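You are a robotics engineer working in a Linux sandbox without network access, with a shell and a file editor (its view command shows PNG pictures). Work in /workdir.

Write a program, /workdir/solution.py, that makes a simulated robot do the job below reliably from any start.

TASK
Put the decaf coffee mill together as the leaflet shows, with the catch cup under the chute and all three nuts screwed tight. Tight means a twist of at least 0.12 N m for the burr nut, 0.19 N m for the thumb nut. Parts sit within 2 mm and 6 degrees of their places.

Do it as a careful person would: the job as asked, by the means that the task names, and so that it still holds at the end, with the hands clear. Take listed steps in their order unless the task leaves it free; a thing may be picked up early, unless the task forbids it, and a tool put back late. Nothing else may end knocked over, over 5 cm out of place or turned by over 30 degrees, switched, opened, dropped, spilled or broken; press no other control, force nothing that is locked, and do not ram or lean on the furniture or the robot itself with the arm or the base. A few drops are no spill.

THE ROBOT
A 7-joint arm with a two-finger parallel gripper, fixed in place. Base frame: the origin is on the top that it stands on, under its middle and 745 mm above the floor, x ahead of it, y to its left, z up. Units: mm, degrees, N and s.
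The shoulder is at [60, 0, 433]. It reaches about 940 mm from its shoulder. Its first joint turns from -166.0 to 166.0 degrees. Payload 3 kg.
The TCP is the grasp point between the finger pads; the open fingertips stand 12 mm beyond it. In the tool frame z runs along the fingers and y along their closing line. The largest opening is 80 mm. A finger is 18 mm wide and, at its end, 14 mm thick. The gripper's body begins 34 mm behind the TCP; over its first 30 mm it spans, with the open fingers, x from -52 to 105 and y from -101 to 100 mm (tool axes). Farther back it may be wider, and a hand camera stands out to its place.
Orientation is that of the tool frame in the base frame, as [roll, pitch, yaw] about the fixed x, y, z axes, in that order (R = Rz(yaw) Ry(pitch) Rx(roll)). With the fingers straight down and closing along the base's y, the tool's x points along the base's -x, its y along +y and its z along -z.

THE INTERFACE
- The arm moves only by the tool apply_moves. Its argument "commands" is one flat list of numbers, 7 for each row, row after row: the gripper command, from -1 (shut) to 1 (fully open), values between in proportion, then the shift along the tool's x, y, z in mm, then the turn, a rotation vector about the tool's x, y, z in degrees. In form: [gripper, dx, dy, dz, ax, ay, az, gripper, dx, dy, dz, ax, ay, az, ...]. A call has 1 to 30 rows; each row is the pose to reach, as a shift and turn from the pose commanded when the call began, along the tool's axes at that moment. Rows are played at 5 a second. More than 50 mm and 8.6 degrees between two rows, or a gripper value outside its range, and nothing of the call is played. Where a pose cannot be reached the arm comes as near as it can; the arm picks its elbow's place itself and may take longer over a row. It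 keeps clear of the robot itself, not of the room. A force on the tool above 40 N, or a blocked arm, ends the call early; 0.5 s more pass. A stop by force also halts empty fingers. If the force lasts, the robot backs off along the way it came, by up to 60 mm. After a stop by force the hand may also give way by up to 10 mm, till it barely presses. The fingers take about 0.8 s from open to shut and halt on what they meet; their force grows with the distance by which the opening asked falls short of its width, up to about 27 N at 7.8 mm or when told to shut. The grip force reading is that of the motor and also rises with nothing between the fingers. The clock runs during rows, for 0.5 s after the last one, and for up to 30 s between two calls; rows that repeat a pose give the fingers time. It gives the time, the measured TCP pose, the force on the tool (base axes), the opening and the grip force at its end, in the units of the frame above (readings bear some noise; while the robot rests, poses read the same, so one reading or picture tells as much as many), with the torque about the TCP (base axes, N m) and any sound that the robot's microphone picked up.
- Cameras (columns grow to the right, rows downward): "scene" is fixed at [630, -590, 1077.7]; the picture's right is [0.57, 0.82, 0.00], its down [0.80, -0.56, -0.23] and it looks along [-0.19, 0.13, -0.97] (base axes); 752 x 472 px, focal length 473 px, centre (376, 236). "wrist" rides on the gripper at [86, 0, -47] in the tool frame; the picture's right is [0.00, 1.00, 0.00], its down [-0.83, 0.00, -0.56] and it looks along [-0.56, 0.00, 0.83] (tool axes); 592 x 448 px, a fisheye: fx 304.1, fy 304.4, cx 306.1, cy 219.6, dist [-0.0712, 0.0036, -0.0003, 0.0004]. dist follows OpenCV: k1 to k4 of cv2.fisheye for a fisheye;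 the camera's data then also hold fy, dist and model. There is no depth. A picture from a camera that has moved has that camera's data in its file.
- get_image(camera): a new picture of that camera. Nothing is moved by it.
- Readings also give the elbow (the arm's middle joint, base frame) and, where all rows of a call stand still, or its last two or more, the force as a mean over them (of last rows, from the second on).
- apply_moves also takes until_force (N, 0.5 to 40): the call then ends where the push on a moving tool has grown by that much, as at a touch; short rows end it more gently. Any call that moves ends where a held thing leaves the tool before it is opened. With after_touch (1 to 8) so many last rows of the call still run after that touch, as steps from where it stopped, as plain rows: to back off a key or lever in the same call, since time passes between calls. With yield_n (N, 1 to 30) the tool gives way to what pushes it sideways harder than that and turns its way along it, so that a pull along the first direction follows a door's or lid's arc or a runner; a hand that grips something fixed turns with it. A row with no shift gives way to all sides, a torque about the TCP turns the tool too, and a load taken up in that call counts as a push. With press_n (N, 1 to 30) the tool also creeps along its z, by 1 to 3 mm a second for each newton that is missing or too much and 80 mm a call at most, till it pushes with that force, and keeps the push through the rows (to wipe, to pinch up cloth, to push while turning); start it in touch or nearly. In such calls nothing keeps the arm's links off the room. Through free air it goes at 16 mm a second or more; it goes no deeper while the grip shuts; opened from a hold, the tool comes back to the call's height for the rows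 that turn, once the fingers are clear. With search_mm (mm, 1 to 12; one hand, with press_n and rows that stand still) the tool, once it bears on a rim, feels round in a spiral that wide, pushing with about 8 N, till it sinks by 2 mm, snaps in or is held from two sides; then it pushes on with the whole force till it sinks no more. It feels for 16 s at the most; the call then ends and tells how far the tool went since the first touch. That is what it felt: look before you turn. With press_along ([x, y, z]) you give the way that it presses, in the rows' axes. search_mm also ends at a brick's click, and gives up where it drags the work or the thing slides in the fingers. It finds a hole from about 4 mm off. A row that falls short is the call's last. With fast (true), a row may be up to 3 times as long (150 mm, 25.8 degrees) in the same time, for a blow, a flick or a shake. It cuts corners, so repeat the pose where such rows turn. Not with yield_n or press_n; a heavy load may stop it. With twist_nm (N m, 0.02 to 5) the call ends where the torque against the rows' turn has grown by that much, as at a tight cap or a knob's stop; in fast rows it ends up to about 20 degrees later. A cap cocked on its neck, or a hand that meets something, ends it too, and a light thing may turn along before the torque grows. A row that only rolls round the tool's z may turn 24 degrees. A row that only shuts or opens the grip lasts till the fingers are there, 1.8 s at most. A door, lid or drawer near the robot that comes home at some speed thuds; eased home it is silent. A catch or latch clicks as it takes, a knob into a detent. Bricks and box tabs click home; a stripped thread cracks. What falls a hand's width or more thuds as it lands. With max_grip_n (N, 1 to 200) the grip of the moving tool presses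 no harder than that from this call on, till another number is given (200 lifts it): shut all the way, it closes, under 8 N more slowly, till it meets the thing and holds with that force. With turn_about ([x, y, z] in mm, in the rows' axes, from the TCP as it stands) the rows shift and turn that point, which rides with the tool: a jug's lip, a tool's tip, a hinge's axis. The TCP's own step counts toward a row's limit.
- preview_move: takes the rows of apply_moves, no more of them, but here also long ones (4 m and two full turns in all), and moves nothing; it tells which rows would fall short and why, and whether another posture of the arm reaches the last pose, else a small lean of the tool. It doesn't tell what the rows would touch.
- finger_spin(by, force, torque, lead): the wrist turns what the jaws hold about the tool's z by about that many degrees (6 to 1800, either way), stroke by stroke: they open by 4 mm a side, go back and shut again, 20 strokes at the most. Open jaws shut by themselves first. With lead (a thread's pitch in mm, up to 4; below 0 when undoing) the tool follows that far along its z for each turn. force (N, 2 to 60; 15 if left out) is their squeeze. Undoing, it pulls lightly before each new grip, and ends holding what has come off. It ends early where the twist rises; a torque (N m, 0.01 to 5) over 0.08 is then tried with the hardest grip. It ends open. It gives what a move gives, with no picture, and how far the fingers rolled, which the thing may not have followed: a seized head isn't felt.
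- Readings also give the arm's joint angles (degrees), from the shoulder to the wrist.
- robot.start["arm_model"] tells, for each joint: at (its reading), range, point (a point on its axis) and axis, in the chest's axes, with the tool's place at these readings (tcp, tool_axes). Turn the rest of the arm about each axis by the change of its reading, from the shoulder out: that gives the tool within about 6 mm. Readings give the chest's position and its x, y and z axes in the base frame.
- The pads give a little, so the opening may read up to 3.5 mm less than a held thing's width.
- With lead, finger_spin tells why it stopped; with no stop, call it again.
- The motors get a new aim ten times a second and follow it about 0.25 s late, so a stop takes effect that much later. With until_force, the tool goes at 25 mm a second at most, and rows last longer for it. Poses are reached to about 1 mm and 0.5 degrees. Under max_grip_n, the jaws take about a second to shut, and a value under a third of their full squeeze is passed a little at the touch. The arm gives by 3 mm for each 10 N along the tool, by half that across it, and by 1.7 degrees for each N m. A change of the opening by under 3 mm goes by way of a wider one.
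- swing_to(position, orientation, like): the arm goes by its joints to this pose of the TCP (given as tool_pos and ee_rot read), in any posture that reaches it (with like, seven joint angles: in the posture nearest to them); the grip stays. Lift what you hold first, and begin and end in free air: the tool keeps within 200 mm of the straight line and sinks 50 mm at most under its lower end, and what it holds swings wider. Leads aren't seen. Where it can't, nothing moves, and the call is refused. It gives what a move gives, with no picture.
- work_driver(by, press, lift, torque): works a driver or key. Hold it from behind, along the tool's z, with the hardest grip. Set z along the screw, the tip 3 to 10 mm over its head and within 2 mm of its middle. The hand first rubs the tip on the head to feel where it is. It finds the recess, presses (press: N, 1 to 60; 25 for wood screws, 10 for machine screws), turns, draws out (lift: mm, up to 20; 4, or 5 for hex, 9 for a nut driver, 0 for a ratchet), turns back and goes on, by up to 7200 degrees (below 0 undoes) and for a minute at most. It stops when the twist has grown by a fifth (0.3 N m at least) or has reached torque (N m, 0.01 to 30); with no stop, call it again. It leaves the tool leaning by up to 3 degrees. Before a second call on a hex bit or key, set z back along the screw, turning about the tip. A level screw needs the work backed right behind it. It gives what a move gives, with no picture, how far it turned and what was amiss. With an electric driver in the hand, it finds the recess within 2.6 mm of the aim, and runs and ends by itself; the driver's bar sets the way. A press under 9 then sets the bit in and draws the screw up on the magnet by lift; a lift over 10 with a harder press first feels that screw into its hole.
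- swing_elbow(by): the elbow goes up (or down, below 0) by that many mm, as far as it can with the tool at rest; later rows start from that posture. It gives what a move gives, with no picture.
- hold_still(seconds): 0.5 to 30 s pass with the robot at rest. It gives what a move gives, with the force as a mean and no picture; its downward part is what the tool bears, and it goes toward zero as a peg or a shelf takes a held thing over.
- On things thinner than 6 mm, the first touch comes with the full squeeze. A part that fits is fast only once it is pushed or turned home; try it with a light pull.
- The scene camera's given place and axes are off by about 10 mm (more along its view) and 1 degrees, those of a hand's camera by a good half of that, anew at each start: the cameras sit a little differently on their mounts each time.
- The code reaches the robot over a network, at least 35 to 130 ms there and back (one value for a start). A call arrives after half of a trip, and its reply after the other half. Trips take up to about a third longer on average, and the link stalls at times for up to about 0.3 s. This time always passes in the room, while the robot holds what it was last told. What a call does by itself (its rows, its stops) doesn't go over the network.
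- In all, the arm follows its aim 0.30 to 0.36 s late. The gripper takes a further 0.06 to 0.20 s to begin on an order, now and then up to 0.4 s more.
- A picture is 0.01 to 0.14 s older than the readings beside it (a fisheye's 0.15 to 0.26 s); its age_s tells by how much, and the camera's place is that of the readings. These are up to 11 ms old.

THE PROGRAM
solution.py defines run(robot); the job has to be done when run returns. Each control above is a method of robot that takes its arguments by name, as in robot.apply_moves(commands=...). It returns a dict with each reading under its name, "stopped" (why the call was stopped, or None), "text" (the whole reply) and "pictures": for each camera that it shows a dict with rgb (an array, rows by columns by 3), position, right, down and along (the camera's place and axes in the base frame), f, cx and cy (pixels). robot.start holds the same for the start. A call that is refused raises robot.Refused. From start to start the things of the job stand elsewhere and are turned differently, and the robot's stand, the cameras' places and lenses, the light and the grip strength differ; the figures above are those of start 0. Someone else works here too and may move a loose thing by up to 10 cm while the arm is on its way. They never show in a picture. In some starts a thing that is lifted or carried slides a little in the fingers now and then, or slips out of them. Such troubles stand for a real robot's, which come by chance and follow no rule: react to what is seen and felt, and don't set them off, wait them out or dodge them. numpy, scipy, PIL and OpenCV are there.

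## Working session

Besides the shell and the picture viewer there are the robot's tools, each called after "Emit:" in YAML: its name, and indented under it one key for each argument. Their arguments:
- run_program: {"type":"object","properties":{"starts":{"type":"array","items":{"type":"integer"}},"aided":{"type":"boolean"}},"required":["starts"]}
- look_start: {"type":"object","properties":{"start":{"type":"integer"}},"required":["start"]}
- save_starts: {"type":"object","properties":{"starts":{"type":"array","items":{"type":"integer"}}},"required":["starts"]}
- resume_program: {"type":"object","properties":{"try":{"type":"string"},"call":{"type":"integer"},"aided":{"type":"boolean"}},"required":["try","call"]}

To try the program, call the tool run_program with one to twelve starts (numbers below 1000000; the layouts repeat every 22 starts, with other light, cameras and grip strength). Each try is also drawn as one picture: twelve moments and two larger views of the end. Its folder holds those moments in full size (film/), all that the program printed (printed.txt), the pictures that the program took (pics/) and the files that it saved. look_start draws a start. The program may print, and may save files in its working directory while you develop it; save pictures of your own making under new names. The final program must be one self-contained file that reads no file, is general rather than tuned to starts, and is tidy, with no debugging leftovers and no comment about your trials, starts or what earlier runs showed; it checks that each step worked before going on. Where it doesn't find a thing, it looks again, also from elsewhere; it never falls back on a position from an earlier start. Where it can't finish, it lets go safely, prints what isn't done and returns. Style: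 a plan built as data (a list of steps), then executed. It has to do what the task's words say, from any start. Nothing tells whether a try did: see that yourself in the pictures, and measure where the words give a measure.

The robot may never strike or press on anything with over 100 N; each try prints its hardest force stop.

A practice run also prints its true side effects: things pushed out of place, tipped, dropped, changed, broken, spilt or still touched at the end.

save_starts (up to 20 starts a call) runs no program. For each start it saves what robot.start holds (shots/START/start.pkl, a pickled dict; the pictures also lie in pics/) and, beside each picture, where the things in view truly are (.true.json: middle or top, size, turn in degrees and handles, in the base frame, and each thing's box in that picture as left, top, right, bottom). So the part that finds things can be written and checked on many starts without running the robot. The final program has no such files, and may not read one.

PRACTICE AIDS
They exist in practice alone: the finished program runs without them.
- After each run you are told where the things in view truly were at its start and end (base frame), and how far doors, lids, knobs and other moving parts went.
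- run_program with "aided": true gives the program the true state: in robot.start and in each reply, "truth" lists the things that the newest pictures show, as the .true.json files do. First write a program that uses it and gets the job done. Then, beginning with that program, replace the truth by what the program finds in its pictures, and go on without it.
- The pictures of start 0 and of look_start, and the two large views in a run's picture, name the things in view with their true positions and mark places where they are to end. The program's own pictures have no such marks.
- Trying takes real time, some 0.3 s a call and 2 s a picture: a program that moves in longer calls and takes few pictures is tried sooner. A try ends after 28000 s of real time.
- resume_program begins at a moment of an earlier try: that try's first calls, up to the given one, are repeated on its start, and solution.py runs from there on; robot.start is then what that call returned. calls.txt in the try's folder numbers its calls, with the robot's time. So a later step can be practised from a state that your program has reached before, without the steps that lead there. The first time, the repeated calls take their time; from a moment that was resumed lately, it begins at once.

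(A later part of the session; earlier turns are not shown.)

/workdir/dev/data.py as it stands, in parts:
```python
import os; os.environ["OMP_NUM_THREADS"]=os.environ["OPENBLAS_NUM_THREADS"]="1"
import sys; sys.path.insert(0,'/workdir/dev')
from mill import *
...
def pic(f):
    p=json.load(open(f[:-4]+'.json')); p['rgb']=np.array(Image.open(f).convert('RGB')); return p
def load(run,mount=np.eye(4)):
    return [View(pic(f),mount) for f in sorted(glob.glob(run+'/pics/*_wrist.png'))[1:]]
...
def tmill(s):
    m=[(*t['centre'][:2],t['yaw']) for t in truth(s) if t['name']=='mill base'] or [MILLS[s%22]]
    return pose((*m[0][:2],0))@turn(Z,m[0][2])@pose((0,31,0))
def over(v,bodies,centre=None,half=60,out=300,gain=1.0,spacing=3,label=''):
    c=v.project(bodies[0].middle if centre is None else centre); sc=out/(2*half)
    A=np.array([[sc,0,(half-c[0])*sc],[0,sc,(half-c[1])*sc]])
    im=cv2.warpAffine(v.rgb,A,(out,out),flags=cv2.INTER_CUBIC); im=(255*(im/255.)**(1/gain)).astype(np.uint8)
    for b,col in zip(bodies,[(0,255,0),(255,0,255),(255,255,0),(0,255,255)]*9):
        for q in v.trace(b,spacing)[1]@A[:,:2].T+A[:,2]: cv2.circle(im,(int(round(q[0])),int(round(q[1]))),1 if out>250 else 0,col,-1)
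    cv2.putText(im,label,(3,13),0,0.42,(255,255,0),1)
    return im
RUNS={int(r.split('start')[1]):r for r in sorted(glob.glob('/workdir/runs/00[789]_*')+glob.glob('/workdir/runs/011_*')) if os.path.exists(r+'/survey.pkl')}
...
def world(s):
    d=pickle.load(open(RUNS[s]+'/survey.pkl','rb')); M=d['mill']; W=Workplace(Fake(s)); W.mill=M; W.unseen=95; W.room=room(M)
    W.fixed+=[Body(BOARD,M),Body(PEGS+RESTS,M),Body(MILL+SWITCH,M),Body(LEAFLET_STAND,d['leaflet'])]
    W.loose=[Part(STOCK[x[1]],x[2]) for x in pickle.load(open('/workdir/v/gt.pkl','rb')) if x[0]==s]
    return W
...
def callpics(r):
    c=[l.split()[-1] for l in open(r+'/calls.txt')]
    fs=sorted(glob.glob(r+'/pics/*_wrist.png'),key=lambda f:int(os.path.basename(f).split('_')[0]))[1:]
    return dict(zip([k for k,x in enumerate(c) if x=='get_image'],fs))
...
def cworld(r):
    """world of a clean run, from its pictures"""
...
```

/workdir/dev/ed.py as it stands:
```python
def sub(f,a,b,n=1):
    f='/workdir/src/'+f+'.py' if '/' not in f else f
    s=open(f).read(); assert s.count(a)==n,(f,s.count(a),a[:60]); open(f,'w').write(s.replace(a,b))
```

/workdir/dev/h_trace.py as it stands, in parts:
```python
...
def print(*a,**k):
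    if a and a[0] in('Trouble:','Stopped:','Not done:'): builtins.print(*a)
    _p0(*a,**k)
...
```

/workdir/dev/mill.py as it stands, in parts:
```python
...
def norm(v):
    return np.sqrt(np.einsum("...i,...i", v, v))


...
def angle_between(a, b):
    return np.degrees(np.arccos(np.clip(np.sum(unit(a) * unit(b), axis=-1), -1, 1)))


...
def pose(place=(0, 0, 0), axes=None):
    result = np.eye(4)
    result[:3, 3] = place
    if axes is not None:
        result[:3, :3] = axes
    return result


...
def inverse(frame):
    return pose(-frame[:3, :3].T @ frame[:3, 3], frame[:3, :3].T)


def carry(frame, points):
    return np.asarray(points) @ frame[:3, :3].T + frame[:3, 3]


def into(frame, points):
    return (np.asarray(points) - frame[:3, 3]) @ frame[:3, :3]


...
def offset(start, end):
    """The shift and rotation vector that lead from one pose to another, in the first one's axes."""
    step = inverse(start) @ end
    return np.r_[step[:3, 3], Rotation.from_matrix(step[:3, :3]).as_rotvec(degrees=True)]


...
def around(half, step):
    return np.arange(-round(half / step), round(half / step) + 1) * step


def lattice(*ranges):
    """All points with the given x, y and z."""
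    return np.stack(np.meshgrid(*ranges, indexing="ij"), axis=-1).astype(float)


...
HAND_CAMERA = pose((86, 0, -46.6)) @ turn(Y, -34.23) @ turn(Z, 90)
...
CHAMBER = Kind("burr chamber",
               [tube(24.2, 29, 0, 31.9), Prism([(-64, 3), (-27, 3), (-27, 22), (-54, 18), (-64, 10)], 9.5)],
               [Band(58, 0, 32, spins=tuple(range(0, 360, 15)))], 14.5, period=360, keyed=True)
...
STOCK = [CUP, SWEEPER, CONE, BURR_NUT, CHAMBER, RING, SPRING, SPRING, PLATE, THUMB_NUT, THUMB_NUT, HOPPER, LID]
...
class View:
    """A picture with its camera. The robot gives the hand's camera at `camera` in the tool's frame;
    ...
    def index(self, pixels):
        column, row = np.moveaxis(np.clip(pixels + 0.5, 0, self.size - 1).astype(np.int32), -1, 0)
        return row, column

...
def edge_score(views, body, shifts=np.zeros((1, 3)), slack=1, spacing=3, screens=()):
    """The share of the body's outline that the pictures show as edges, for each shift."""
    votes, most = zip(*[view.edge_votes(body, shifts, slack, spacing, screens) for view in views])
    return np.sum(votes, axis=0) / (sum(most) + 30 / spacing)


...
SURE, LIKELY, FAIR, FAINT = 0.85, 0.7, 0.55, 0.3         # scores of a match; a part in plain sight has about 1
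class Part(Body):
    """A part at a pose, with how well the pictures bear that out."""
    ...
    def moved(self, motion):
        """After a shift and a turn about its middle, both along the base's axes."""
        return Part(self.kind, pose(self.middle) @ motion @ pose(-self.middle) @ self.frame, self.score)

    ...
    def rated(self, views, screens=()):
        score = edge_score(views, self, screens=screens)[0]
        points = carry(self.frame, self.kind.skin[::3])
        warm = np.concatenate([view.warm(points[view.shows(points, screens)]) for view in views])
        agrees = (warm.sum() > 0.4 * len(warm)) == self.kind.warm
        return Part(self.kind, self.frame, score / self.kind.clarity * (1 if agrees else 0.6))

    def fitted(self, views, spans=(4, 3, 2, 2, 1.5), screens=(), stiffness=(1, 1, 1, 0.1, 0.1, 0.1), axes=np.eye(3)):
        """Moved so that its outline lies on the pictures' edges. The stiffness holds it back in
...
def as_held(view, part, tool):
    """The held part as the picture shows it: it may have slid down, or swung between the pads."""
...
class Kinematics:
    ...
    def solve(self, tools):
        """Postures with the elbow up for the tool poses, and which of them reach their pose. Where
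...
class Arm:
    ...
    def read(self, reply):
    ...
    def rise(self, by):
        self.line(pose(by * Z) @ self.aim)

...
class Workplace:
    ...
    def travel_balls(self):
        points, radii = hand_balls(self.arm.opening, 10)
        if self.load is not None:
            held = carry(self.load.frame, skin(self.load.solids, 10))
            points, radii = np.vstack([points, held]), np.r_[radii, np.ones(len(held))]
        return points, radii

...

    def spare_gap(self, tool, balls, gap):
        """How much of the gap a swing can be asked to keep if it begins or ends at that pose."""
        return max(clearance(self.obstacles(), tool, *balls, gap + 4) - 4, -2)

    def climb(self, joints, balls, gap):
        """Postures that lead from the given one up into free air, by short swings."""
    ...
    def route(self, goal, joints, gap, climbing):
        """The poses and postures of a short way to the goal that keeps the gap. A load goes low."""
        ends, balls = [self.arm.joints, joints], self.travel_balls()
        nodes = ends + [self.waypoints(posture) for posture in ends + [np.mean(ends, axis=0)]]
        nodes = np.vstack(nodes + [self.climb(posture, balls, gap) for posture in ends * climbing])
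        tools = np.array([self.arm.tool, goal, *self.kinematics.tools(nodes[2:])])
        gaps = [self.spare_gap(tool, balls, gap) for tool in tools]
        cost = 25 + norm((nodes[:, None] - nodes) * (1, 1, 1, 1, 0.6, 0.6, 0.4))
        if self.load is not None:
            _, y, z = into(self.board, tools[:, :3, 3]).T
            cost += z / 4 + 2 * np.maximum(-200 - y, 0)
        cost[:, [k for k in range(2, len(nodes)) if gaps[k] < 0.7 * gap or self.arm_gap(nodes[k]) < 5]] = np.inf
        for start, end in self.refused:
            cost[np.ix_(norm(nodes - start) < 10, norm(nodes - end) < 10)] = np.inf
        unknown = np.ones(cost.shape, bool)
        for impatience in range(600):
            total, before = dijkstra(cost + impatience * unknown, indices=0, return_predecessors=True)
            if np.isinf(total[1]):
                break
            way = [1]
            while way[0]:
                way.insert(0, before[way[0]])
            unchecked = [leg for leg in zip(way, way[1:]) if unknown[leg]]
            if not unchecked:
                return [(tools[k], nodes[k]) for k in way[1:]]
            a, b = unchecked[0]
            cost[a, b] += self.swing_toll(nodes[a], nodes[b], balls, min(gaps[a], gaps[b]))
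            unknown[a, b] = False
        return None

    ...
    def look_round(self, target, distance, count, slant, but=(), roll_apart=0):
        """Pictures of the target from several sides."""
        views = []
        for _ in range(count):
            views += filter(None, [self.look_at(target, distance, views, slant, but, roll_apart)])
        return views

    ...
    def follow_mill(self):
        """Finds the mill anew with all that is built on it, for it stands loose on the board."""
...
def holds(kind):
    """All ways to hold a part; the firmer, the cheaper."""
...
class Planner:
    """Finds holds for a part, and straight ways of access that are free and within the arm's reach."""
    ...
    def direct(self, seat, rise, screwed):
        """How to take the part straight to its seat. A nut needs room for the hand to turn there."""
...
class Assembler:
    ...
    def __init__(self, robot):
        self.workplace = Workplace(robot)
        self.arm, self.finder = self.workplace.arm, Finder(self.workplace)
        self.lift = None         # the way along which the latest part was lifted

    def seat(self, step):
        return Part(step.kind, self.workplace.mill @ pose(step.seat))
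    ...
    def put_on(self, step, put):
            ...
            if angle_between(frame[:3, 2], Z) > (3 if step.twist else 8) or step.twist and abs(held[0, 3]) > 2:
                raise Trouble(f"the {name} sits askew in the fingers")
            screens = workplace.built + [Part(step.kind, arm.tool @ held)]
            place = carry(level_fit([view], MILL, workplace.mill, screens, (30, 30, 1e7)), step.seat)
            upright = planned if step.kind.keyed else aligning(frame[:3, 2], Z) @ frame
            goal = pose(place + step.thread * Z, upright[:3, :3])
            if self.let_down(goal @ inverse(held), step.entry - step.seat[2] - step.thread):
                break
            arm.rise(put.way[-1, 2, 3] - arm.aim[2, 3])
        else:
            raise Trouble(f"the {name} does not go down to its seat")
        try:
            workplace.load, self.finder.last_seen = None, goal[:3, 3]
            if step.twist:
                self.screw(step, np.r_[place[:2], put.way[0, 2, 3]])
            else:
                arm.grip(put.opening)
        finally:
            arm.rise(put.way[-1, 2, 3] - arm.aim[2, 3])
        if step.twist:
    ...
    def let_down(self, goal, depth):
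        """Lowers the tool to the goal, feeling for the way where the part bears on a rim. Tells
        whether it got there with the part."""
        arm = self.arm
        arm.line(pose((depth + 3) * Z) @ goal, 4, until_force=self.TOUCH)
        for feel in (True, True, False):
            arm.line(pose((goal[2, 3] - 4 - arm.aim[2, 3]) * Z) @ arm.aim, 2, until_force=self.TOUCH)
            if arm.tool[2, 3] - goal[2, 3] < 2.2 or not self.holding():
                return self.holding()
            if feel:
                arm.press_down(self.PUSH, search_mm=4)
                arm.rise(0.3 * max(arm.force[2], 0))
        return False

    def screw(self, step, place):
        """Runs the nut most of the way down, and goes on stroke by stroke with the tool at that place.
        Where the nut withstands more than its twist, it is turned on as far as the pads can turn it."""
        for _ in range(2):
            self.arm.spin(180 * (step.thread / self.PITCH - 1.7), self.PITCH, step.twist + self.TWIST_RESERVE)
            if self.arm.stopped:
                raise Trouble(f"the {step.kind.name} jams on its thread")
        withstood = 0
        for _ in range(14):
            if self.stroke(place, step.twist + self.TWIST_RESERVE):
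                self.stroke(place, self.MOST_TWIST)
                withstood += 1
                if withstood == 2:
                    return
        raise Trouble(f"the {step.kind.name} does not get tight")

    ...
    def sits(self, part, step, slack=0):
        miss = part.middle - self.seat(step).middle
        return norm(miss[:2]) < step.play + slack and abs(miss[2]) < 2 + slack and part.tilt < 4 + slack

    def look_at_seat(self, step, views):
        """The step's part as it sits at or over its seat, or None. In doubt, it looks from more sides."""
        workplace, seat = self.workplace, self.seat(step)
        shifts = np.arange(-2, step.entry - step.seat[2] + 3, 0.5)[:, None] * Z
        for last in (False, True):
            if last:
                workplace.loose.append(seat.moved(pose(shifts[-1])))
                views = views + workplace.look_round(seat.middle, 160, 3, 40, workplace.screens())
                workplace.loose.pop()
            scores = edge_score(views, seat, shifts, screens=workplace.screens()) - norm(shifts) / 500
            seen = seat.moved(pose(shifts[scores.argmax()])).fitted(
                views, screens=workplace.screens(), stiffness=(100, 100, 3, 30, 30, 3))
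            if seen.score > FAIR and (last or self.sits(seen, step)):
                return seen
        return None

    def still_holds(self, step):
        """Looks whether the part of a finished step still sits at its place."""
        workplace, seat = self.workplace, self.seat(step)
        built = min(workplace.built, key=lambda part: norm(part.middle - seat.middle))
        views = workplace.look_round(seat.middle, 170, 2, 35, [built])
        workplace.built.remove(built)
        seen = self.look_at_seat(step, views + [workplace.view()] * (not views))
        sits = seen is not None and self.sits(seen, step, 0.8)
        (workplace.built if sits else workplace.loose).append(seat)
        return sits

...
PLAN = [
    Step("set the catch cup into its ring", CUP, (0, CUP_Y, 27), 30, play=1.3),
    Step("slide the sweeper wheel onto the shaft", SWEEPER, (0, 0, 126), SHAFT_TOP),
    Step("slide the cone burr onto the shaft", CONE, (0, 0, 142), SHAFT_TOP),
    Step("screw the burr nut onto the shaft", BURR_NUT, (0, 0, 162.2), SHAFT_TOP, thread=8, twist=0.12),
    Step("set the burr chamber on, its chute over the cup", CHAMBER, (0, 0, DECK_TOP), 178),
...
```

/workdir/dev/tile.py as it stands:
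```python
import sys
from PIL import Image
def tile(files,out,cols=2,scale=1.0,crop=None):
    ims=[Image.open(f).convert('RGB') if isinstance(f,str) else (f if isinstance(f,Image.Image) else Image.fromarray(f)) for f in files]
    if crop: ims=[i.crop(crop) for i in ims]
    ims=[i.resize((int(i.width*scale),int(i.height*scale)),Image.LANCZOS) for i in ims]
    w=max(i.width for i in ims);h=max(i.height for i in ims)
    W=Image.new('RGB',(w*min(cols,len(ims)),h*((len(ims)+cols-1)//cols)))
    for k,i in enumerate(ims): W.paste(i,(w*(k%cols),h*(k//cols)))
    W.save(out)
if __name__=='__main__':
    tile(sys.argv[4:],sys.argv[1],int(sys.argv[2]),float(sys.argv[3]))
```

View /workdir/runs/046_start164/film.png

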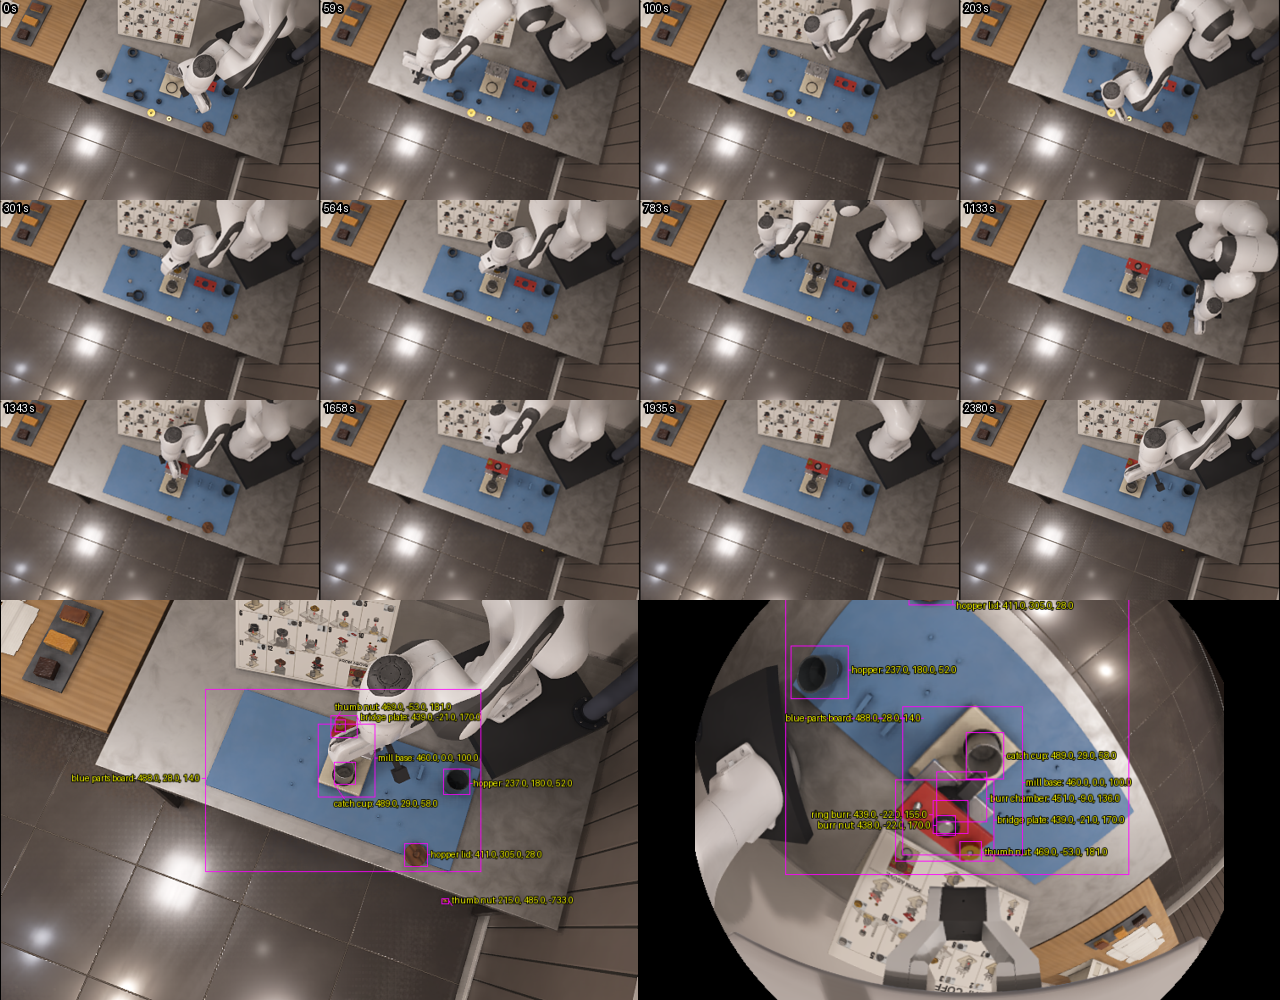

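```bash
cd /workdir && cat > dev/k7.py <<'EOF'
import sys
sys.path.insert(0,'dev')
from data import *
r='runs/046_start164'; W=cworld(r); F=callpics(r); M=W.mill
V=lambda c,o=62: View(pic(F[c-1]),W.mount,o)
ims=[]
for c in (590,594,599,606):
    v=V(c,30); print(c,into(M,v.tool[:3,3]),angle_between(v.tool[:3,2],-Z), json.load(open(F[c-1][:-4]+'.json')).keys())
    ims.append(v.rgb)
Image.fromarray(np.vstack([np.hstack(ims[:2]),np.hstack(ims[2:])])).save('v/k5.png')
print(into(M,np.array([215,485,0.])))
EOF
python3 dev/k7.py; grep -h "left the tool\|slipped" runs/0{3,4}*/log.txt | cut -c1-260 | head -60
```

```text
590 [  59.78 -214.95  143.67] 4.105306571306477 dict_keys(['position', 'right', 'down', 'along', 'f', 'cx', 'cy', 'fy', 'dist', 'model', 'age_s'])
594 [  42.59 -233.17   64.3 ] 0.17902181066876463 dict_keys(['position', 'right', 'down', 'along', 'f', 'cx', 'cy', 'fy', 'dist', 'model', 'age_s'])
599 [  45.32 -233.1    63.7 ] 0.16771618707516592 dict_keys(['position', 'right', 'down', 'along', 'f', 'cx', 'cy', 'fy', 'dist', 'model', 'age_s'])
606 [-26.54   1.99 255.4 ] 4.3551067174142775 dict_keys(['position', 'right', 'down', 'along', 'f', 'cx', 'cy', 'fy', 'dist', 'model', 'age_s'])
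[ 515.51 -199.34    0.  ]
   [423.7] apply p=[-128.05  273.15   21.09] e=[ 12.  -12.2 -21.5] tilt=49.6 w=0.2 F=[ 0.  -0.6 -0.5] Tz=0.04 {'until_force': 14} stopped in row 4: the held thing left the tool; the commanded pose is now the measured one
Trouble: the spring slipped out of the fingers
   [431.9] apply p=[-122.51  271.25   20.23] e=[ 14.6 -15.2 -23.7] tilt=50.1 w=2.2 F=[ 0.4 -0.7  0.9] Tz=0.01 {'until_force': 14} stopped in row 4: the held thing left the tool; the commanded pose is now the measured one
Trouble: the spring slipped out of the fingers
   [238.9] apply p=[-175.72  350.45   80.93] e=[ 0.1 -0.1  0.1] tilt=35.9 w=14.0 F=[ 1.   0.  -0.2] Tz=0.0 {'until_force': 14} stopped in row 6: the held thing left the tool; the commanded pose is now the measured one
Trouble: the hopper slipped out of the fingers
   [831.2] apply p=[ 735.14 -311.09   65.72] e=[ 0.  -0.4 -8.3] tilt=11.7 w=0.0 F=[-0.2 -0.2  1. ] Tz=0.03 {'until_force': 14} stopped in row 6: the held thing left the tool; the commanded pose is now the measured one
Trouble: the ring burr slipped out of the fingers
   [1880.3] swing p=[258.14 264.91 142.16] e=[-0.2  0.1  0.3] tilt=2.1 w=0.0 F=[0.  0.4 1.3] Tz=-0.01 dq=1 q=[  56   11   -6  166  -17    3 -142]  stopped: the held thing left the tool; the commanded pose is now the measured one
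Trouble: the held thing left the tool
```

View /workdir/v/k5.png

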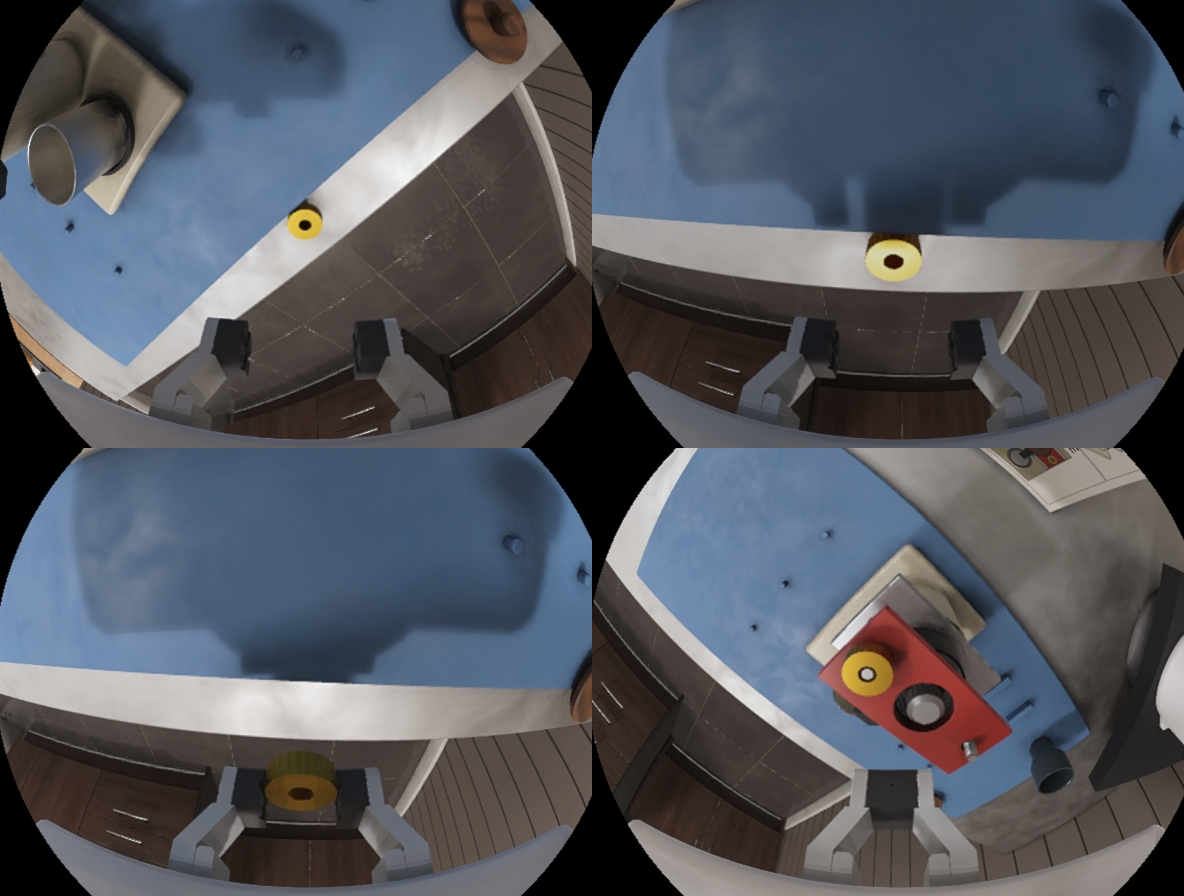

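```bash
cd /workdir && cat > dev/k8.py <<'EOF'
import sys
sys.path.insert(0,'dev')
from data import *
def tcp(f):
    p=json.load(open(f[:-4]+'.json')); ax=np.array([p['right'],p['down'],p['along']]).T
    return (pose(p['position'],Rotation.from_matrix(ax).as_matrix())@inverse(HAND_CAMERA))[:3,3]
nrun=0
for r in sorted(glob.glob('runs/0[1-9]*_start*')):
    if not os.path.exists(r+'/calls.txt'): continue
    txt=open(r+('/log.txt' if os.path.exists(r+'/log.txt') else '/printed.txt')).read().split('\n')
    tr=[(k,l) for k,l in enumerate(txt) if l.startswith('Trouble')]
    c=[l.split()[-1] for l in open(r+'/calls.txt')]
    try: s=int(r.split('start')[1].split('_')[0])
    except: continue
    F=callpics(r); M=tmill(s)
    if len(F)!=c.count('get_image'): continue
    ev=[k for k in range(1,len(c)-3) if c[k:k+3]==['hold_still']*3 and c[k-1]!='hold_still']
    if len(ev)>len(tr): ev=ev[:len(tr)]
    takes=[k for k in range(len(c)-4) if c[k]=='get_image' and c[k+1:k+4]==['apply_moves']*3 and c[k+4]=='hold_still']
    for k,(li,l) in zip(ev,tr):
        if 'left the' not in l and 'slipped' not in l: continue
        t0=max([t for t in takes if t<k],default=None); t1=min([t for t in takes if t>k],default=None)
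        if t0 is None: continue
        nxt=next((x for x in txt[li:] if x.startswith(('Done','Stopped'))),'')
        a=into(M,tcp(F[t0])); b=into(M,tcp(F[t1])) if t1 else None
        print(r[5:],'swings',c[t0:k].count('swing_to'),'appl',c[t0:k].count('apply_moves')-3,a[:2].round(),None if b is None else (b[:2].round(),round(norm((a-b)[:2]))),nxt[:40])
EOF
python3 dev/k8.py
```

```text
018_start27 swings 2 appl 0 [  46. -193.] (array([-84., -55.]), 190) Done: slide the sweeper wheel onto the s
018_start29 swings 2 appl 0 [-244.  -30.] (array([ 60., 128.]), 343) Done: screw a thumb nut onto the left po
018_start29 swings 0 appl 0 [-125.  -21.] (array([-124.,  -21.]), 1) Done: screw a thumb nut onto the right p
019_start25 swings 3 appl 0 [-213.  -38.] None Stopped: the catch cup could not be put 
019_start27 swings 3 appl 0 [-416.  -80.] (array([-418.,  -92.]), 12) Done: set the catch cup into its ring
019_start27 swings 0 appl 0 [ 198. -249.] (array([ 196., -249.]), 2) Stopped: the thumb nut could not be put 
019_start35 swings 0 appl 0 [-312. -189.] (array([-311., -189.]), 1) Done: slide the sweeper wheel onto the s
022_start25 swings 0 appl 0 [-118. -214.] (array([-119., -214.]), 1) Done: slide the sweeper wheel onto the s
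022_start25 swings 2 appl 0 [-119. -214.] (array([ -78., -129.]), 94) Done: slide the sweeper wheel onto the s
022_start25 swings 1 appl 0 [  44. -213.] None Stopped: the hopper was not found
022_start30 swings 0 appl 0 [178.   1.] (array([102.,  85.]), 113) Done: set the catch cup into its ring
022_start35 swings 4 appl 0 [-316.  -48.] (array([ -58., -109.]), 265) Done: set the catch cup into its ring
022_start35 swings 3 appl 0 [-242. -110.] (array([-85., -64.]), 163) Done: screw a thumb nut onto the right p
023_start26 swings 1 appl 0 [-164.  -29.] None Stopped: the cone burr could not be put 
023_start34 swings 1 appl 0 [-128.    4.] (array([-134.,    1.]), 7) Done: set the burr chamber on, its chute
023_start47 swings 2 appl 0 [-201.  -36.] (array([-181.,   -2.]), 40) Done: set the catch cup into its ring
023_start47 swings 3 appl 0 [ 159. -118.] (array([ 108., -179.]), 80) Done: put the lid on the hopper
023_start52 swings 1 appl 0 [-336.   -9.] (array([-333.,  -14.]), 7) Done: set the catch cup into its ring
023_start52 swings 7 appl 0 [ -76. -170.] (array([ -21., -176.]), 55) Done: screw a thumb nut onto the left po
024_start33 swings 0 appl 0 [-195.   51.] (array([-194.,   51.]), 1) Done: set the ring burr into the chamber
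024_start33 swings 1 appl 0 [-194.   51.] (array([-186.,   38.]), 15) Done: set the ring burr into the chamber
024_start39 swings 5 appl 0 [268. -72.] (array([261.,  42.]), 114) Done: screw a thumb nut onto the right p
024_start41 swings 0 appl 0 [ -45. -144.] (array([ -43., -144.]), 2) Done: slide a spring onto the right post
024_start41 swings 0 appl 0 [ 174. -237.] (array([ 177., -237.]), 3) Done: screw a thumb nut onto the right p
024_start41 swings 3 appl 0 [ 177. -237.] (array([  82., -151.]), 128) Done: screw a thumb nut onto the right p
024_start48 swings 3 appl 0 [   1. -171.] (array([-112.,  -75.]), 147) Done: screw the burr nut onto the shaft
024_start48 swings 1 appl 0 [-315.   -2.] (array([-315.,   -2.]), 1) Done: set the ring burr into the chamber
024_start62 swings 0 appl 0 [411. -44.] (array([406., -41.]), 6) Done: set the catch cup into its ring
028_start114 swings 3 appl 0 [257. -93.] (array([ 135., -131.]), 127) Done: put the lid on the hopper
028_start115 swings 0 appl 0 [-293.  -10.] (array([-293.,  -13.]), 3) Done: set the catch cup into its ring
028_start115 swings 2 appl 0 [-214.   35.] (array([-242.,  -88.]), 126) Done: screw the burr nut onto the shaft
028_start115 swings 3 appl 0 [379. -89.] (array([ 410., -118.]), 42) Done: put the lid on the hopper
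029_start122 swings 0 appl 0 [ -67. -202.] (array([ -69., -203.]), 3) Done: slide a spring onto the right post
029_start122 swings 0 appl 0 [  42. -240.] (array([  44., -237.]), 3) Done: screw a thumb nut onto the right p
029_start124 swings 9 appl 0 [368. -50.] (array([136., -69.]), 233) Done: slide a spring onto the right post
029_start124 swings 0 appl 0 [-53.   3.] (array([  19., -168.]), 186) Done: screw a thumb nut onto the left po
029_start124 swings 3 appl 0 [  19. -168.] (array([130., 103.]), 294) Done: screw a thumb nut onto the left po
029_start124 swings 0 appl 0 [-39.   6.] (array([-99., -66.]), 93) Done: screw a thumb nut onto the left po
029_start130 swings 1 appl 0 [-217. -125.] (array([-191., -117.]), 28) Done: slide the sweeper wheel onto the s
038_start128 swings 0 appl 0 [416. -41.] (array([413., -41.]), 3) 
038_start84 swings 0 appl 0 [413. -41.] None 
044_start84 swings 0 appl 0 [ 451. -105.] (array([ 18., 106.]), 482) 
045_start133 swings 0 appl 0 [-365.  -55.] (array([-365.,  -56.]), 1) Done: set the ring burr into the chamber
045_start133 swings 1 appl 0 [382. -97.] (array([ 376., -111.]), 15) Done: set the hopper into the bridge pla
046_start154 swings 3 appl 0 [179.  11.] (array([159., -49.]), 62) Done: slide the bridge plate onto both p
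046_start157 swings 0 appl 0 [-224.   54.] (array([-224.,   54.]), 0) Done: set the catch cup into its ring
046_start158 swings 0 appl 0 [ -68. -197.] (array([ -70., -196.]), 2) Done: slide the sweeper wheel onto the s
046_start160 swings 0 appl 0 [-225. -113.] (array([-226., -116.]), 3) Done: screw the burr nut onto the shaft
046_start160 swings 3 appl 0 [-155. -245.] (array([-106.,  -16.]), 235) Done: set the burr chamber on, its chute
046_start160 swings 1 appl 0 [-106.  -16.] (array([-166.,   -5.]), 61) Done: set the burr chamber on, its chute
046_start160 swings 3 appl 0 [-347.  -61.] (array([-132.,  -75.]), 216) Done: set the ring burr into the chamber
046_start161 swings 5 appl 0 [196.   9.] (array([182., -34.]), 45) Done: slide the bridge plate onto both p
046_start164 swings 0 appl 0 [-274.   46.] (array([-273.,   45.]), 1) Done: set the ring burr into the chamber
046_start164 swings 2 appl 0 [-273.   45.] (array([-148.,  -38.]), 150) Done: set the ring burr into the chamber
046_start164 swings 1 appl 0 [  43. -234.] None Stopped: the thumb nut was not found
```

```bash
cd /workdir && cat > dev/k6.py <<'EOF'
import sys
sys.path.insert(0,'dev')
from data import *
r='runs/046_start157'; W=cworld(r); F=callpics(r); M0=W.mill
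V=lambda c,o=57: View(pic(F[c-1]),W.mount,o)
v=V(306); v2=V(312)
seat=Part(CHAMBER,M0@pose(PLAN[4].seat))
best=None
for h in holds(CHAMBER):
    t=seat.frame@h.tool
    if norm(offset(t,v2.tool)[3:])<3 and norm((t[:3,3]-v2.tool[:3,3])[:2])<2:
        p=Part(CHAMBER,v.tool@inverse(h.tool)).rated([v]); print(h.tool[:3,3],h.lean,round(h.cost,2),round(p.score,2), v2.tool[2,3]-t[2,3])
        if best is None or p.score>best.score: best=p
a=as_held(v,best,v.tool); print('306',offset(best.frame,a.frame),a.score)
p=Part(CHAMBER,v2.tool@inverse(v.tool)@a.frame); b=as_held(v2,p,v2.tool); print('312',offset(p.frame,b.frame),b.score,p.rated([v2]).score)
c=b.fitted([v2]); print('free',offset(p.frame,c.frame),c.score)
Image.fromarray(np.hstack([over(v,[a],half=150,out=420,gain=1.8),over(v2,[b],half=150,out=420,gain=1.8),over(v2,[c],half=150,out=420,gain=1.8)])).save('v/k5.png')
EOF
python3 dev/k6.py; cat src/b_models.py; grep -h "look_at_seat" runs/045*/log.txt runs/02[2-4]*/log.txt | sed 's/\[/ /g;s/\]/ /g' | awk '{d=sqrt($2*$2+$3*$3); if (d>0.9 || $4>1.2 || $4<-1.2) print}' | cut -c1-150
```

```text
[-0.75  0.2  35.4 ] -15 1.19 1.14 75.96764271583683
[-0.75  0.2  39.4 ] -15 1.95 0.22 71.96764271583683
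306 [ 0.03  0.11 -0.02  0.    0.    0.01] 1.1497077568184517
312 [ 0.01  0.02 -0.99  0.    0.    0.02] 0.6789768989476908 0.3199399103725317
free [ 0.21 -0.07 -1.62  0.32  0.9   0.56] 0.858818581144561


# ---------------------------------------------------------------------------------------------
# Models of the things
# ---------------------------------------------------------------------------------------------

# The mill's frame: the origin is on the table under the shaft, x runs along the board, and the
# cup stands toward -y.
BOARD_TOP, BASE_TOP, DECK_TOP, BOSS_TOP, SHAFT_TOP, POST_TOP = 12, 24, 120, 125, 176, 187
POST_X, CUP_Y = 44, -72
BOARD_MIDDLE, BOARD_HALF = np.array([0, -70, 0]), np.array([349.5, 149.5, 0])
WORKSPACE = [(-700, -600, 0), (650, 400, 2000)]        # beyond it and the robot's own plate, walls may stand


def stud(x, top):
    return Round([(0, DECK_TOP), (4, DECK_TOP), (3.9, top - 1.7), (2.9, top), (0, top)], (x, 0, 0))


BOARD = [Box(BOARD_MIDDLE - BOARD_HALF, BOARD_MIDDLE + BOARD_HALF + BOARD_TOP * Z)]
PEGS = [cylinder(radius, BOARD_TOP, top, (x, y, 0)) for x, y, radius, top in (
    (-125, 0, 3.5, 19), (-125, -70, 3.5, 24), (-125, -140, 3.5, 19), (125, -75, 3.5, 27),
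    (185, -75, 3.5, 27), (125, -145, 3.5, 19), (185, -145, 3.5, 19), (285, 10, 12.5, 20))]
RESTS = [Box((x - 4, -15, BOARD_TOP), (x + 4, 35, 24)) for x in (135, 195)]
MILL = [
    Box((-59.7, -111.5, BOARD_TOP), (59.7, 49.7, BASE_TOP)),
    tube(27, 30.6, BASE_TOP, 27.2, (0, CUP_Y, 0)),
    cylinder(37.9, BASE_TOP, 112.5),
    Box((-57.4, -35.5, 112.5), (57.4, 35.5, DECK_TOP - 0.6)),
    cylinder(22.7, DECK_TOP, BOSS_TOP - 0.3),
    stud(0, SHAFT_TOP), stud(-POST_X, POST_TOP), stud(POST_X, POST_TOP),
    Box((11, -35.7, DECK_TOP), (16, -30.7, 129)), Box((-16, -35.7, DECK_TOP), (-11, -30.7, 129)),
]
SWITCH = [cylinder(7.5, 36, 42, frame=pose(73 * Z) @ turn(Y, 90))]
LEAFLET = [Box((-210, 0, 0), (210, 303, -3), pose((0, -96, 3)) @ turn(X, 60))]
LEAFLET_STAND = [Prism([(-99, 0), (100, 0), (56, 269)], 211)]
ROBOT_PLATE = [Box((-187, -130.5, 67.5), (147.5, 216, 102)), cylinder(105, 0, 67.5)]
ROBOT_MAST = Round([(0, 100), (45, 100), (45, 125), (25, 130), (25, 1200), (0, 1200)], (-158, 172, 0))
ROBOT_TRUNK = [Round([(0, 100), (73, 100), (62, 240), (62, 480), (0, 480)], (60, 0, 0)), ROBOT_MAST,
               Box((-100, -97, 100), (90, 97, 130))]

# In the tool's frame.
HAND_CAMERA = pose((86, 0, -46.6)) @ turn(Y, -34.23) @ turn(Z, 90)
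HAND_BODY = [
    Box((-18, -100, -34), (18, 100, -96)),
    *(Box((0, -99, 0), (18, 99, -58), turn(Z, side) @ pose(-39 * Z) @ turn(Y, -6.5)) for side in (0, 180)),
    Box((-29, -40, -72), (29, 40, -104)), Box((-12, -104, -70), (12, -40, -126)), Box((-52, -17, -46), (-24, 17, -84)),
    Box((-15, -14, -3), (15, 14, -29), HAND_CAMERA), Box((0, -6, -6), (66, 6, 6), pose((28, 0, -92)) @ turn(Y, -26)),
]


def fingers(opening):
    """Pad, crank and root of each finger."""
    solids = []
    for side in (turn(Z, 0), turn(Z, 180)):
        face = side @ pose((0, opening / 2, 0))
        solids += [Box((-9, 0, -6), (9, 14.5, 12), face),
                   Box((-10, -4, 0), (10, 3.5, -21), face @ pose((0, 12, -6)) @ turn(X, 31)),
                   Box((-10.5, 11, -22), (10.5, 26.5, -34), face)]
    return solids
   look_at_seat   0.9 -0.1 -0.8  z 166.7 bridge plate  404.7  14.6 170.6  tilt 0.1 sc 1.02 pic101 TRUE d= -0.7 -0.6 -0.6  tilt 0
   look_at_seat  -0.7 -0.8  0.7  z 166.2 bridge plate   244.2 -376.6  170.1  tilt 0.2 sc 1.02 pic165 TRUE d= -0.2  0.6 -0.1  tilt 0
   look_at_seat  -0.6 -0.7  0.   z 144.0 ring burr  275.4 244.4 155.   tilt 0.3 sc 0.94 pic116 TRUE d= -0.4 -0.4  0.   tilt 0
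   look_at_seat  -0.2  0.9  0.7  z 166.7 bridge plate  367.3  51.  170.6  tilt 0.1 sc 1.05 pic108 TRUE d= -0.3 -0.  -0.6  tilt 0
   look_at_seat  0.1 0.5 1.6  z 28.6 catch cup  375.8 317.1  59.6  tilt 0.5 sc 0.86 pic125 TRUE d=  0.2  0.9 -1.6  tilt 0
   look_at_seat  0.2 0.9 0.1  z 167.1 hopper  438.4 -90.8 206.6  tilt 0.3 sc 1.08 pic132 TRUE d=  0.6  0.8 -0.6  tilt 0
   look_at_seat   0.4  0.9 -0.   z 239.5 hopper lid  438.6 -90.9 255.   tilt 0.3 sc 0.99 pic145 TRUE d=  0.4 -0.1 -1.   tilt 0
   look_at_seat   0.4 -0.3 -1.5  z 168.0 hopper   195.1 -425.1  207.5  tilt 0.8 sc 1.02 pic111 TRUE d=  0.9  0.1 -1.5  tilt 0
   look_at_seat   1.  -0.2  0.8  z 239.3 hopper lid  474.3 -56.4 254.8  tilt 0.2 sc 0.96 pic155 TRUE d=  0.7 -0.6 -0.8  tilt 0
   look_at_seat  0.7 0.6 0.3  z 239.3 hopper lid  275.7 245.5 254.8  tilt 0.1 sc 0.91 pic165 TRUE d=  0.3  0.5 -0.8  tilt 0
   look_at_seat   0.3 -0.9  0.2  z 166.7 hopper   195.5 -426.1  206.1  tilt 0.3 sc 1.04 pic117 TRUE d= -0.5  0.1 -0.1  tilt 0
```

View /workdir/v/k5.png

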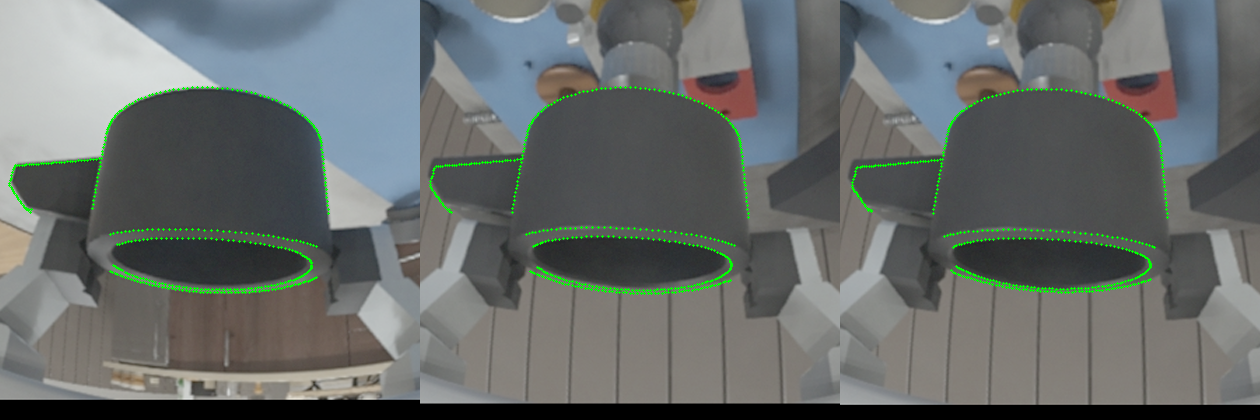

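```bash
cd /workdir && cp dev/mill.py dev/mill_old.py && python3 - <<'EOF'
import sys; sys.path.insert(0,'/workdir/dev')
from ed import sub
sub('i_hands','''        self.lift = None         # the way along which the latest part was lifted
''','''        self.lift = None         # the way along which the latest part was lifted
        self.pressed = False     # whether the hand has borne on the mill, which may have moved it
''')
sub('i_hands','''            arm.rise(put.way[-1, 2, 3] - arm.aim[2, 3])
        if step.twist:
            workplace.follow_mill()
''','''            arm.rise(put.way[-1, 2, 3] - arm.aim[2, 3])
''')
sub('i_hands','''            if feel:
                arm.press_down''','''            if feel:
                self.pressed = True
                arm.press_down''')
sub('i_hands','''as far as the pads can turn it."""
        for _ in range(2):''','''as far as the pads can turn it."""
        self.pressed = True
        for _ in range(2):''')
s=open('/workdir/src/i_hands.py').read()
a=s.index('    def look_at_seat(self'); b=s.index('    def still_holds')
s=s[:a]+'''    def seen_at_seat(self, step, views, aside):
        """The step's part as the views show it at or over its seat and up to that far aside, or None."""
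        seat, screens = self.seat(step), self.workplace.screens()
        heights = np.arange(-2, step.entry - step.seat[2] + 3, 0.5)
        shifts = lattice(around(aside, 1), around(aside, 1), heights).reshape(-1, 3)
        scores = edge_score(views, seat, shifts, screens=screens) - norm(shifts * (5, 5, 1)) / 500
        seen = seat.moved(pose(shifts[scores.argmax()]))
        seen = seen.fitted(views, screens=screens, stiffness=(100, 100, 3, 30, 30, 3))
        return seen if seen.score > FAIR else None

    def look_at_seat(self, step, views):
        """The step's part as it sits at or over its seat, or None. In doubt, it finds the mill anew
        and looks from more sides."""
        workplace = self.workplace
        seen = None if self.pressed else self.seen_at_seat(step, views, 0)
        if seen and self.sits(seen, step):
            return seen
        self.pressed = False
        workplace.loose.append(self.seat(step).moved(pose((step.entry - step.seat[2]) * Z)))
        workplace.follow_mill()
        views = views + workplace.look_round(self.seat(step).middle, 160, 3, 40, workplace.screens())
        workplace.loose.pop()
        return self.seen_at_seat(step, views, 2)

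'''+s[b:]
open('/workdir/src/i_hands.py','w').write(s)
sub('i_hands','''workplace.loose).append(seat)''','''workplace.loose).append(self.seat(step))''')
sub('g_cell','''    def spare_gap(self, tool, balls, gap):''','''    def beside_mill(self, ends):
        """Postures with the hand beside the mill, turned and about as high as at either of the ends."""
        tools = self.kinematics.tools(ends)
        heights = [*tools[:, 2, 3], tools[:, 2, 3].min() + 40]
        places = carry(self.board, lattice((-200, -130, 130, 200), (-120, -30), heights).reshape(-1, 3))
        postures, reached = self.kinematics.solve([pose(place, tool[:3, :3]) for place in places for tool in tools])
        return postures[reached]

    def hazards(self, places, floor):
        """How much harm a drop may do on the way between any two of the places. It grows with the
        height over the floor that is given, and toward the table's edge."""
        _, y, z = np.moveaxis(into(self.board, np.linspace(places[:, None], places, 7)), -1, 0)
        harm = (np.maximum(z - floor, 0) + 15) / 100 * np.interp(y, (-260, -110), (6, 1))
        return norm(places[:, None] - places) * harm.mean(axis=0)

    def spare_gap(self, tool, balls, gap):''')
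sub('g_cell','''        nodes = np.vstack(nodes + [self.climb(''','''        if self.load is not None:
            nodes.append(self.beside_mill(ends))
        nodes = np.vstack(nodes + [self.climb(''')
sub('g_cell','''            _, y, z = into(self.board, tools[:, :3, 3]).T
            cost += z / 4 + 2 * np.maximum(-200 - y, 0)
''','''            cost += self.hazards(tools[:, :3, 3], tools[:2, 2, 3].min())
''')
EOF
python3 dev/build.py && python3 dev/lint.py; grep -n "def around" -A6 src/a_geometry.py; grep -n "def into" -A6 src/a_geometry.py
cat > dev/k9.py <<'EOF'
import sys
sys.path.insert(0,'dev')
from data import *
# make carry cases
out=[]
for s in sorted(RUNS)[int(sys.argv[1])::2]:
    W=world(s); W.board=W.mill
    for n,st in enumerate(PLAN):
        ps=[p for p in W.loose if p.kind is st.kind]
        if not ps: continue
        p=ps[0]; seat=Part(st.kind,W.mill@pose(st.seat))
        way=Planner(W,p).direct(seat,st.entry-st.seat[2]+18,st.twist>0)
        W.loose.remove(p)
        if way: out.append((s,n,[(STOCK.index(q.kind),q.frame) for q in W.loose],way[1].way[-1],way[1].joints,way[1].held,way[0].width,way[2].way[-1],way[2].joints))
        W.built.append(seat)
    print(s,len(out),flush=True)
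pickle.dump(out,open(f'v/carries{sys.argv[1]}.pkl','wb'))
EOF
(timeout 560 python3 dev/k9.py 0 > v/k9a.txt 2>&1 & timeout 560 python3 dev/k9.py 1 > v/k9b.txt 2>&1; wait); tail -3 v/k9a.txt v/k9b.txt 2>/dev/null || (tail -n3 v/k9a.txt; tail -n3 v/k9b.txt)
```

```text
long lines []
108:def around(half, step):
109-    return np.arange(-round(half / step), round(half / step) + 1) * step
110-
111-
112-def lattice(*ranges):
113-    """All points with the given x, y and z."""
114-    return np.stack(np.meshgrid(*ranges, indexing="ij"), axis=-1).astype(float)
80:def into(frame, points):
81-    return (np.asarray(points) - frame[:3, 3]) @ frame[:3, :3]
82-
83-
84-def nudge(six):
85-    """The pose given by a shift and a rotation vector in degrees."""
86-    return pose(six[:3]) @ turn(six[3:])
6 48
8 59
10 72
11 69
13 80
15 92
```

```bash
cd /workdir; ls -la v/carries*; cat > dev/k10.py <<'EOF'
import sys
sys.path.insert(0,'dev')
if sys.argv[1]=='old':
    import mill_old; sys.modules['mill']=mill_old
from data import *
cases=sum([pickle.load(open(f,'rb')) for f in sorted(glob.glob('v/carries?.pkl'))],[])
res=[]
for s,n,loose,t0,j0,held,width,t1,j1 in cases[::int(sys.argv[2])]:
    W=world(s); W.board=W.mill; W.loose=[Part(STOCK[i],f) for i,f in loose]
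    W.built=[Part(st.kind,W.mill@pose(st.seat)) for st in PLAN[:n]]
    W.load=Part(PLAN[n].kind,held); W.arm.tool=W.arm.aim=t0; W.arm.joints=j0; W.arm.opening=width-1
    t=time.time()
    for m,manner in enumerate(W.MANNERS):
        r=W.route(t1,j1,*manner)
        if r: break
    t=time.time()-t
    if not r: print(s,n,'NONE'); continue
    js=[j0]+[j for _,j in r]
    P=into(W.mill,W.kinematics.tools(np.vstack([np.linspace(a,b,40) for a,b in zip(js,js[1:])]))[:,:3,3])
    d=norm(np.diff(P,axis=0)); h=(np.maximum(P[1:,2]-min(t0[2,3],t1[2,3]),0)+15)/100*np.interp(P[1:,1],(-260,-110),(6,1))
    res.append((s,n,m,t,len(r),d.sum(),(d*h).sum(),sum(norm(b-a) for a,b in zip(js,js[1:])),P))
pickle.dump(res,open(f'v/routes_{sys.argv[1]}.pkl','wb'))
A=np.array([r[2:8] for r in res]); print(sys.argv[1],len(A),'manner,time,legs,len,hazard,joint',A.mean(0),A.max(0))
EOF
(timeout 550 python3 dev/k10.py old 1 & timeout 550 python3 dev/k10.py new 1; wait)
```

```text
ls: cannot access 'v/carries*': No such file or directory
/workdir/dev/k10.py:23: RuntimeWarning: Mean of empty slice.
  A=np.array([r[2:8] for r in res]); print(sys.argv[1],len(A),'manner,time,legs,len,hazard,joint',A.mean(0),A.max(0))
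numpy/_core/_methods.py:144: RuntimeWarning: invalid value encountered in scalar divide
  ret = ret.dtype.type(ret / rcount)
Traceback (most recent call last):
  File "/workdir/dev/k10.py", line 23, in <module>
    A=np.array([r[2:8] for r in res]); print(sys.argv[1],len(A),'manner,time,legs,len,hazard,joint',A.mean(0),A.max(0))
                                                                                                              ~~~~~^^^
ValueError: zero-size array to reduction operation maximum which has no identity
/workdir/dev/k10.py:23: RuntimeWarning: Mean of empty slice.
  A=np.array([r[2:8] for r in res]); print(sys.argv[1],len(A),'manner,time,legs,len,hazard,joint',A.mean(0),A.max(0))
numpy/_core/_methods.py:144: RuntimeWarning: invalid value encountered in scalar divide
  ret = ret.dtype.type(ret / rcount)
Traceback (most recent call last):
  File "/workdir/dev/k10.py", line 23, in <module>
    A=np.array([r[2:8] for r in res]); print(sys.argv[1],len(A),'manner,time,legs,len,hazard,joint',A.mean(0),A.max(0))
                                                                                                              ~~~~~^^^
ValueError: zero-size array to reduction operation maximum which has no identity
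```

```bash
cd /workdir && cat v/k9a.txt v/k9b.txt | tail -30; python3 - <<'EOF'
s=open('/workdir/dev/k9.py').read()
s=s.replace("    print(s,len(out),flush=True)\npickle.dump","    print(s,len(out),flush=True)\n    pickle.dump").replace("sorted(RUNS)[int(sys.argv[1])::2]","[[0,8,18,10,14],[7,3,20,1,16]][int(sys.argv[1])]").replace("    W=world(s)","    if s not in RUNS: continue\n    W=world(s)")
open('/workdir/dev/k9.py','w').write(s)
EOF
(timeout 330 python3 dev/k9.py 0 > v/k9a.txt 2>&1 & timeout 330 python3 dev/k9.py 1 > v/k9b.txt 2>&1; wait); cat v/k9a.txt v/k9b.txt; (timeout 230 python3 dev/k10.py old 1 & timeout 230 python3 dev/k10.py new 1; wait)
```

```text
0 11
2 24
4 36
6 48
8 59
10 72
1 11
3 24
5 35
7 46
9 57
11 69
13 80
15 92
0 11
8 22
18 32
7 11
3 24
20 37
1 48
16 56
```

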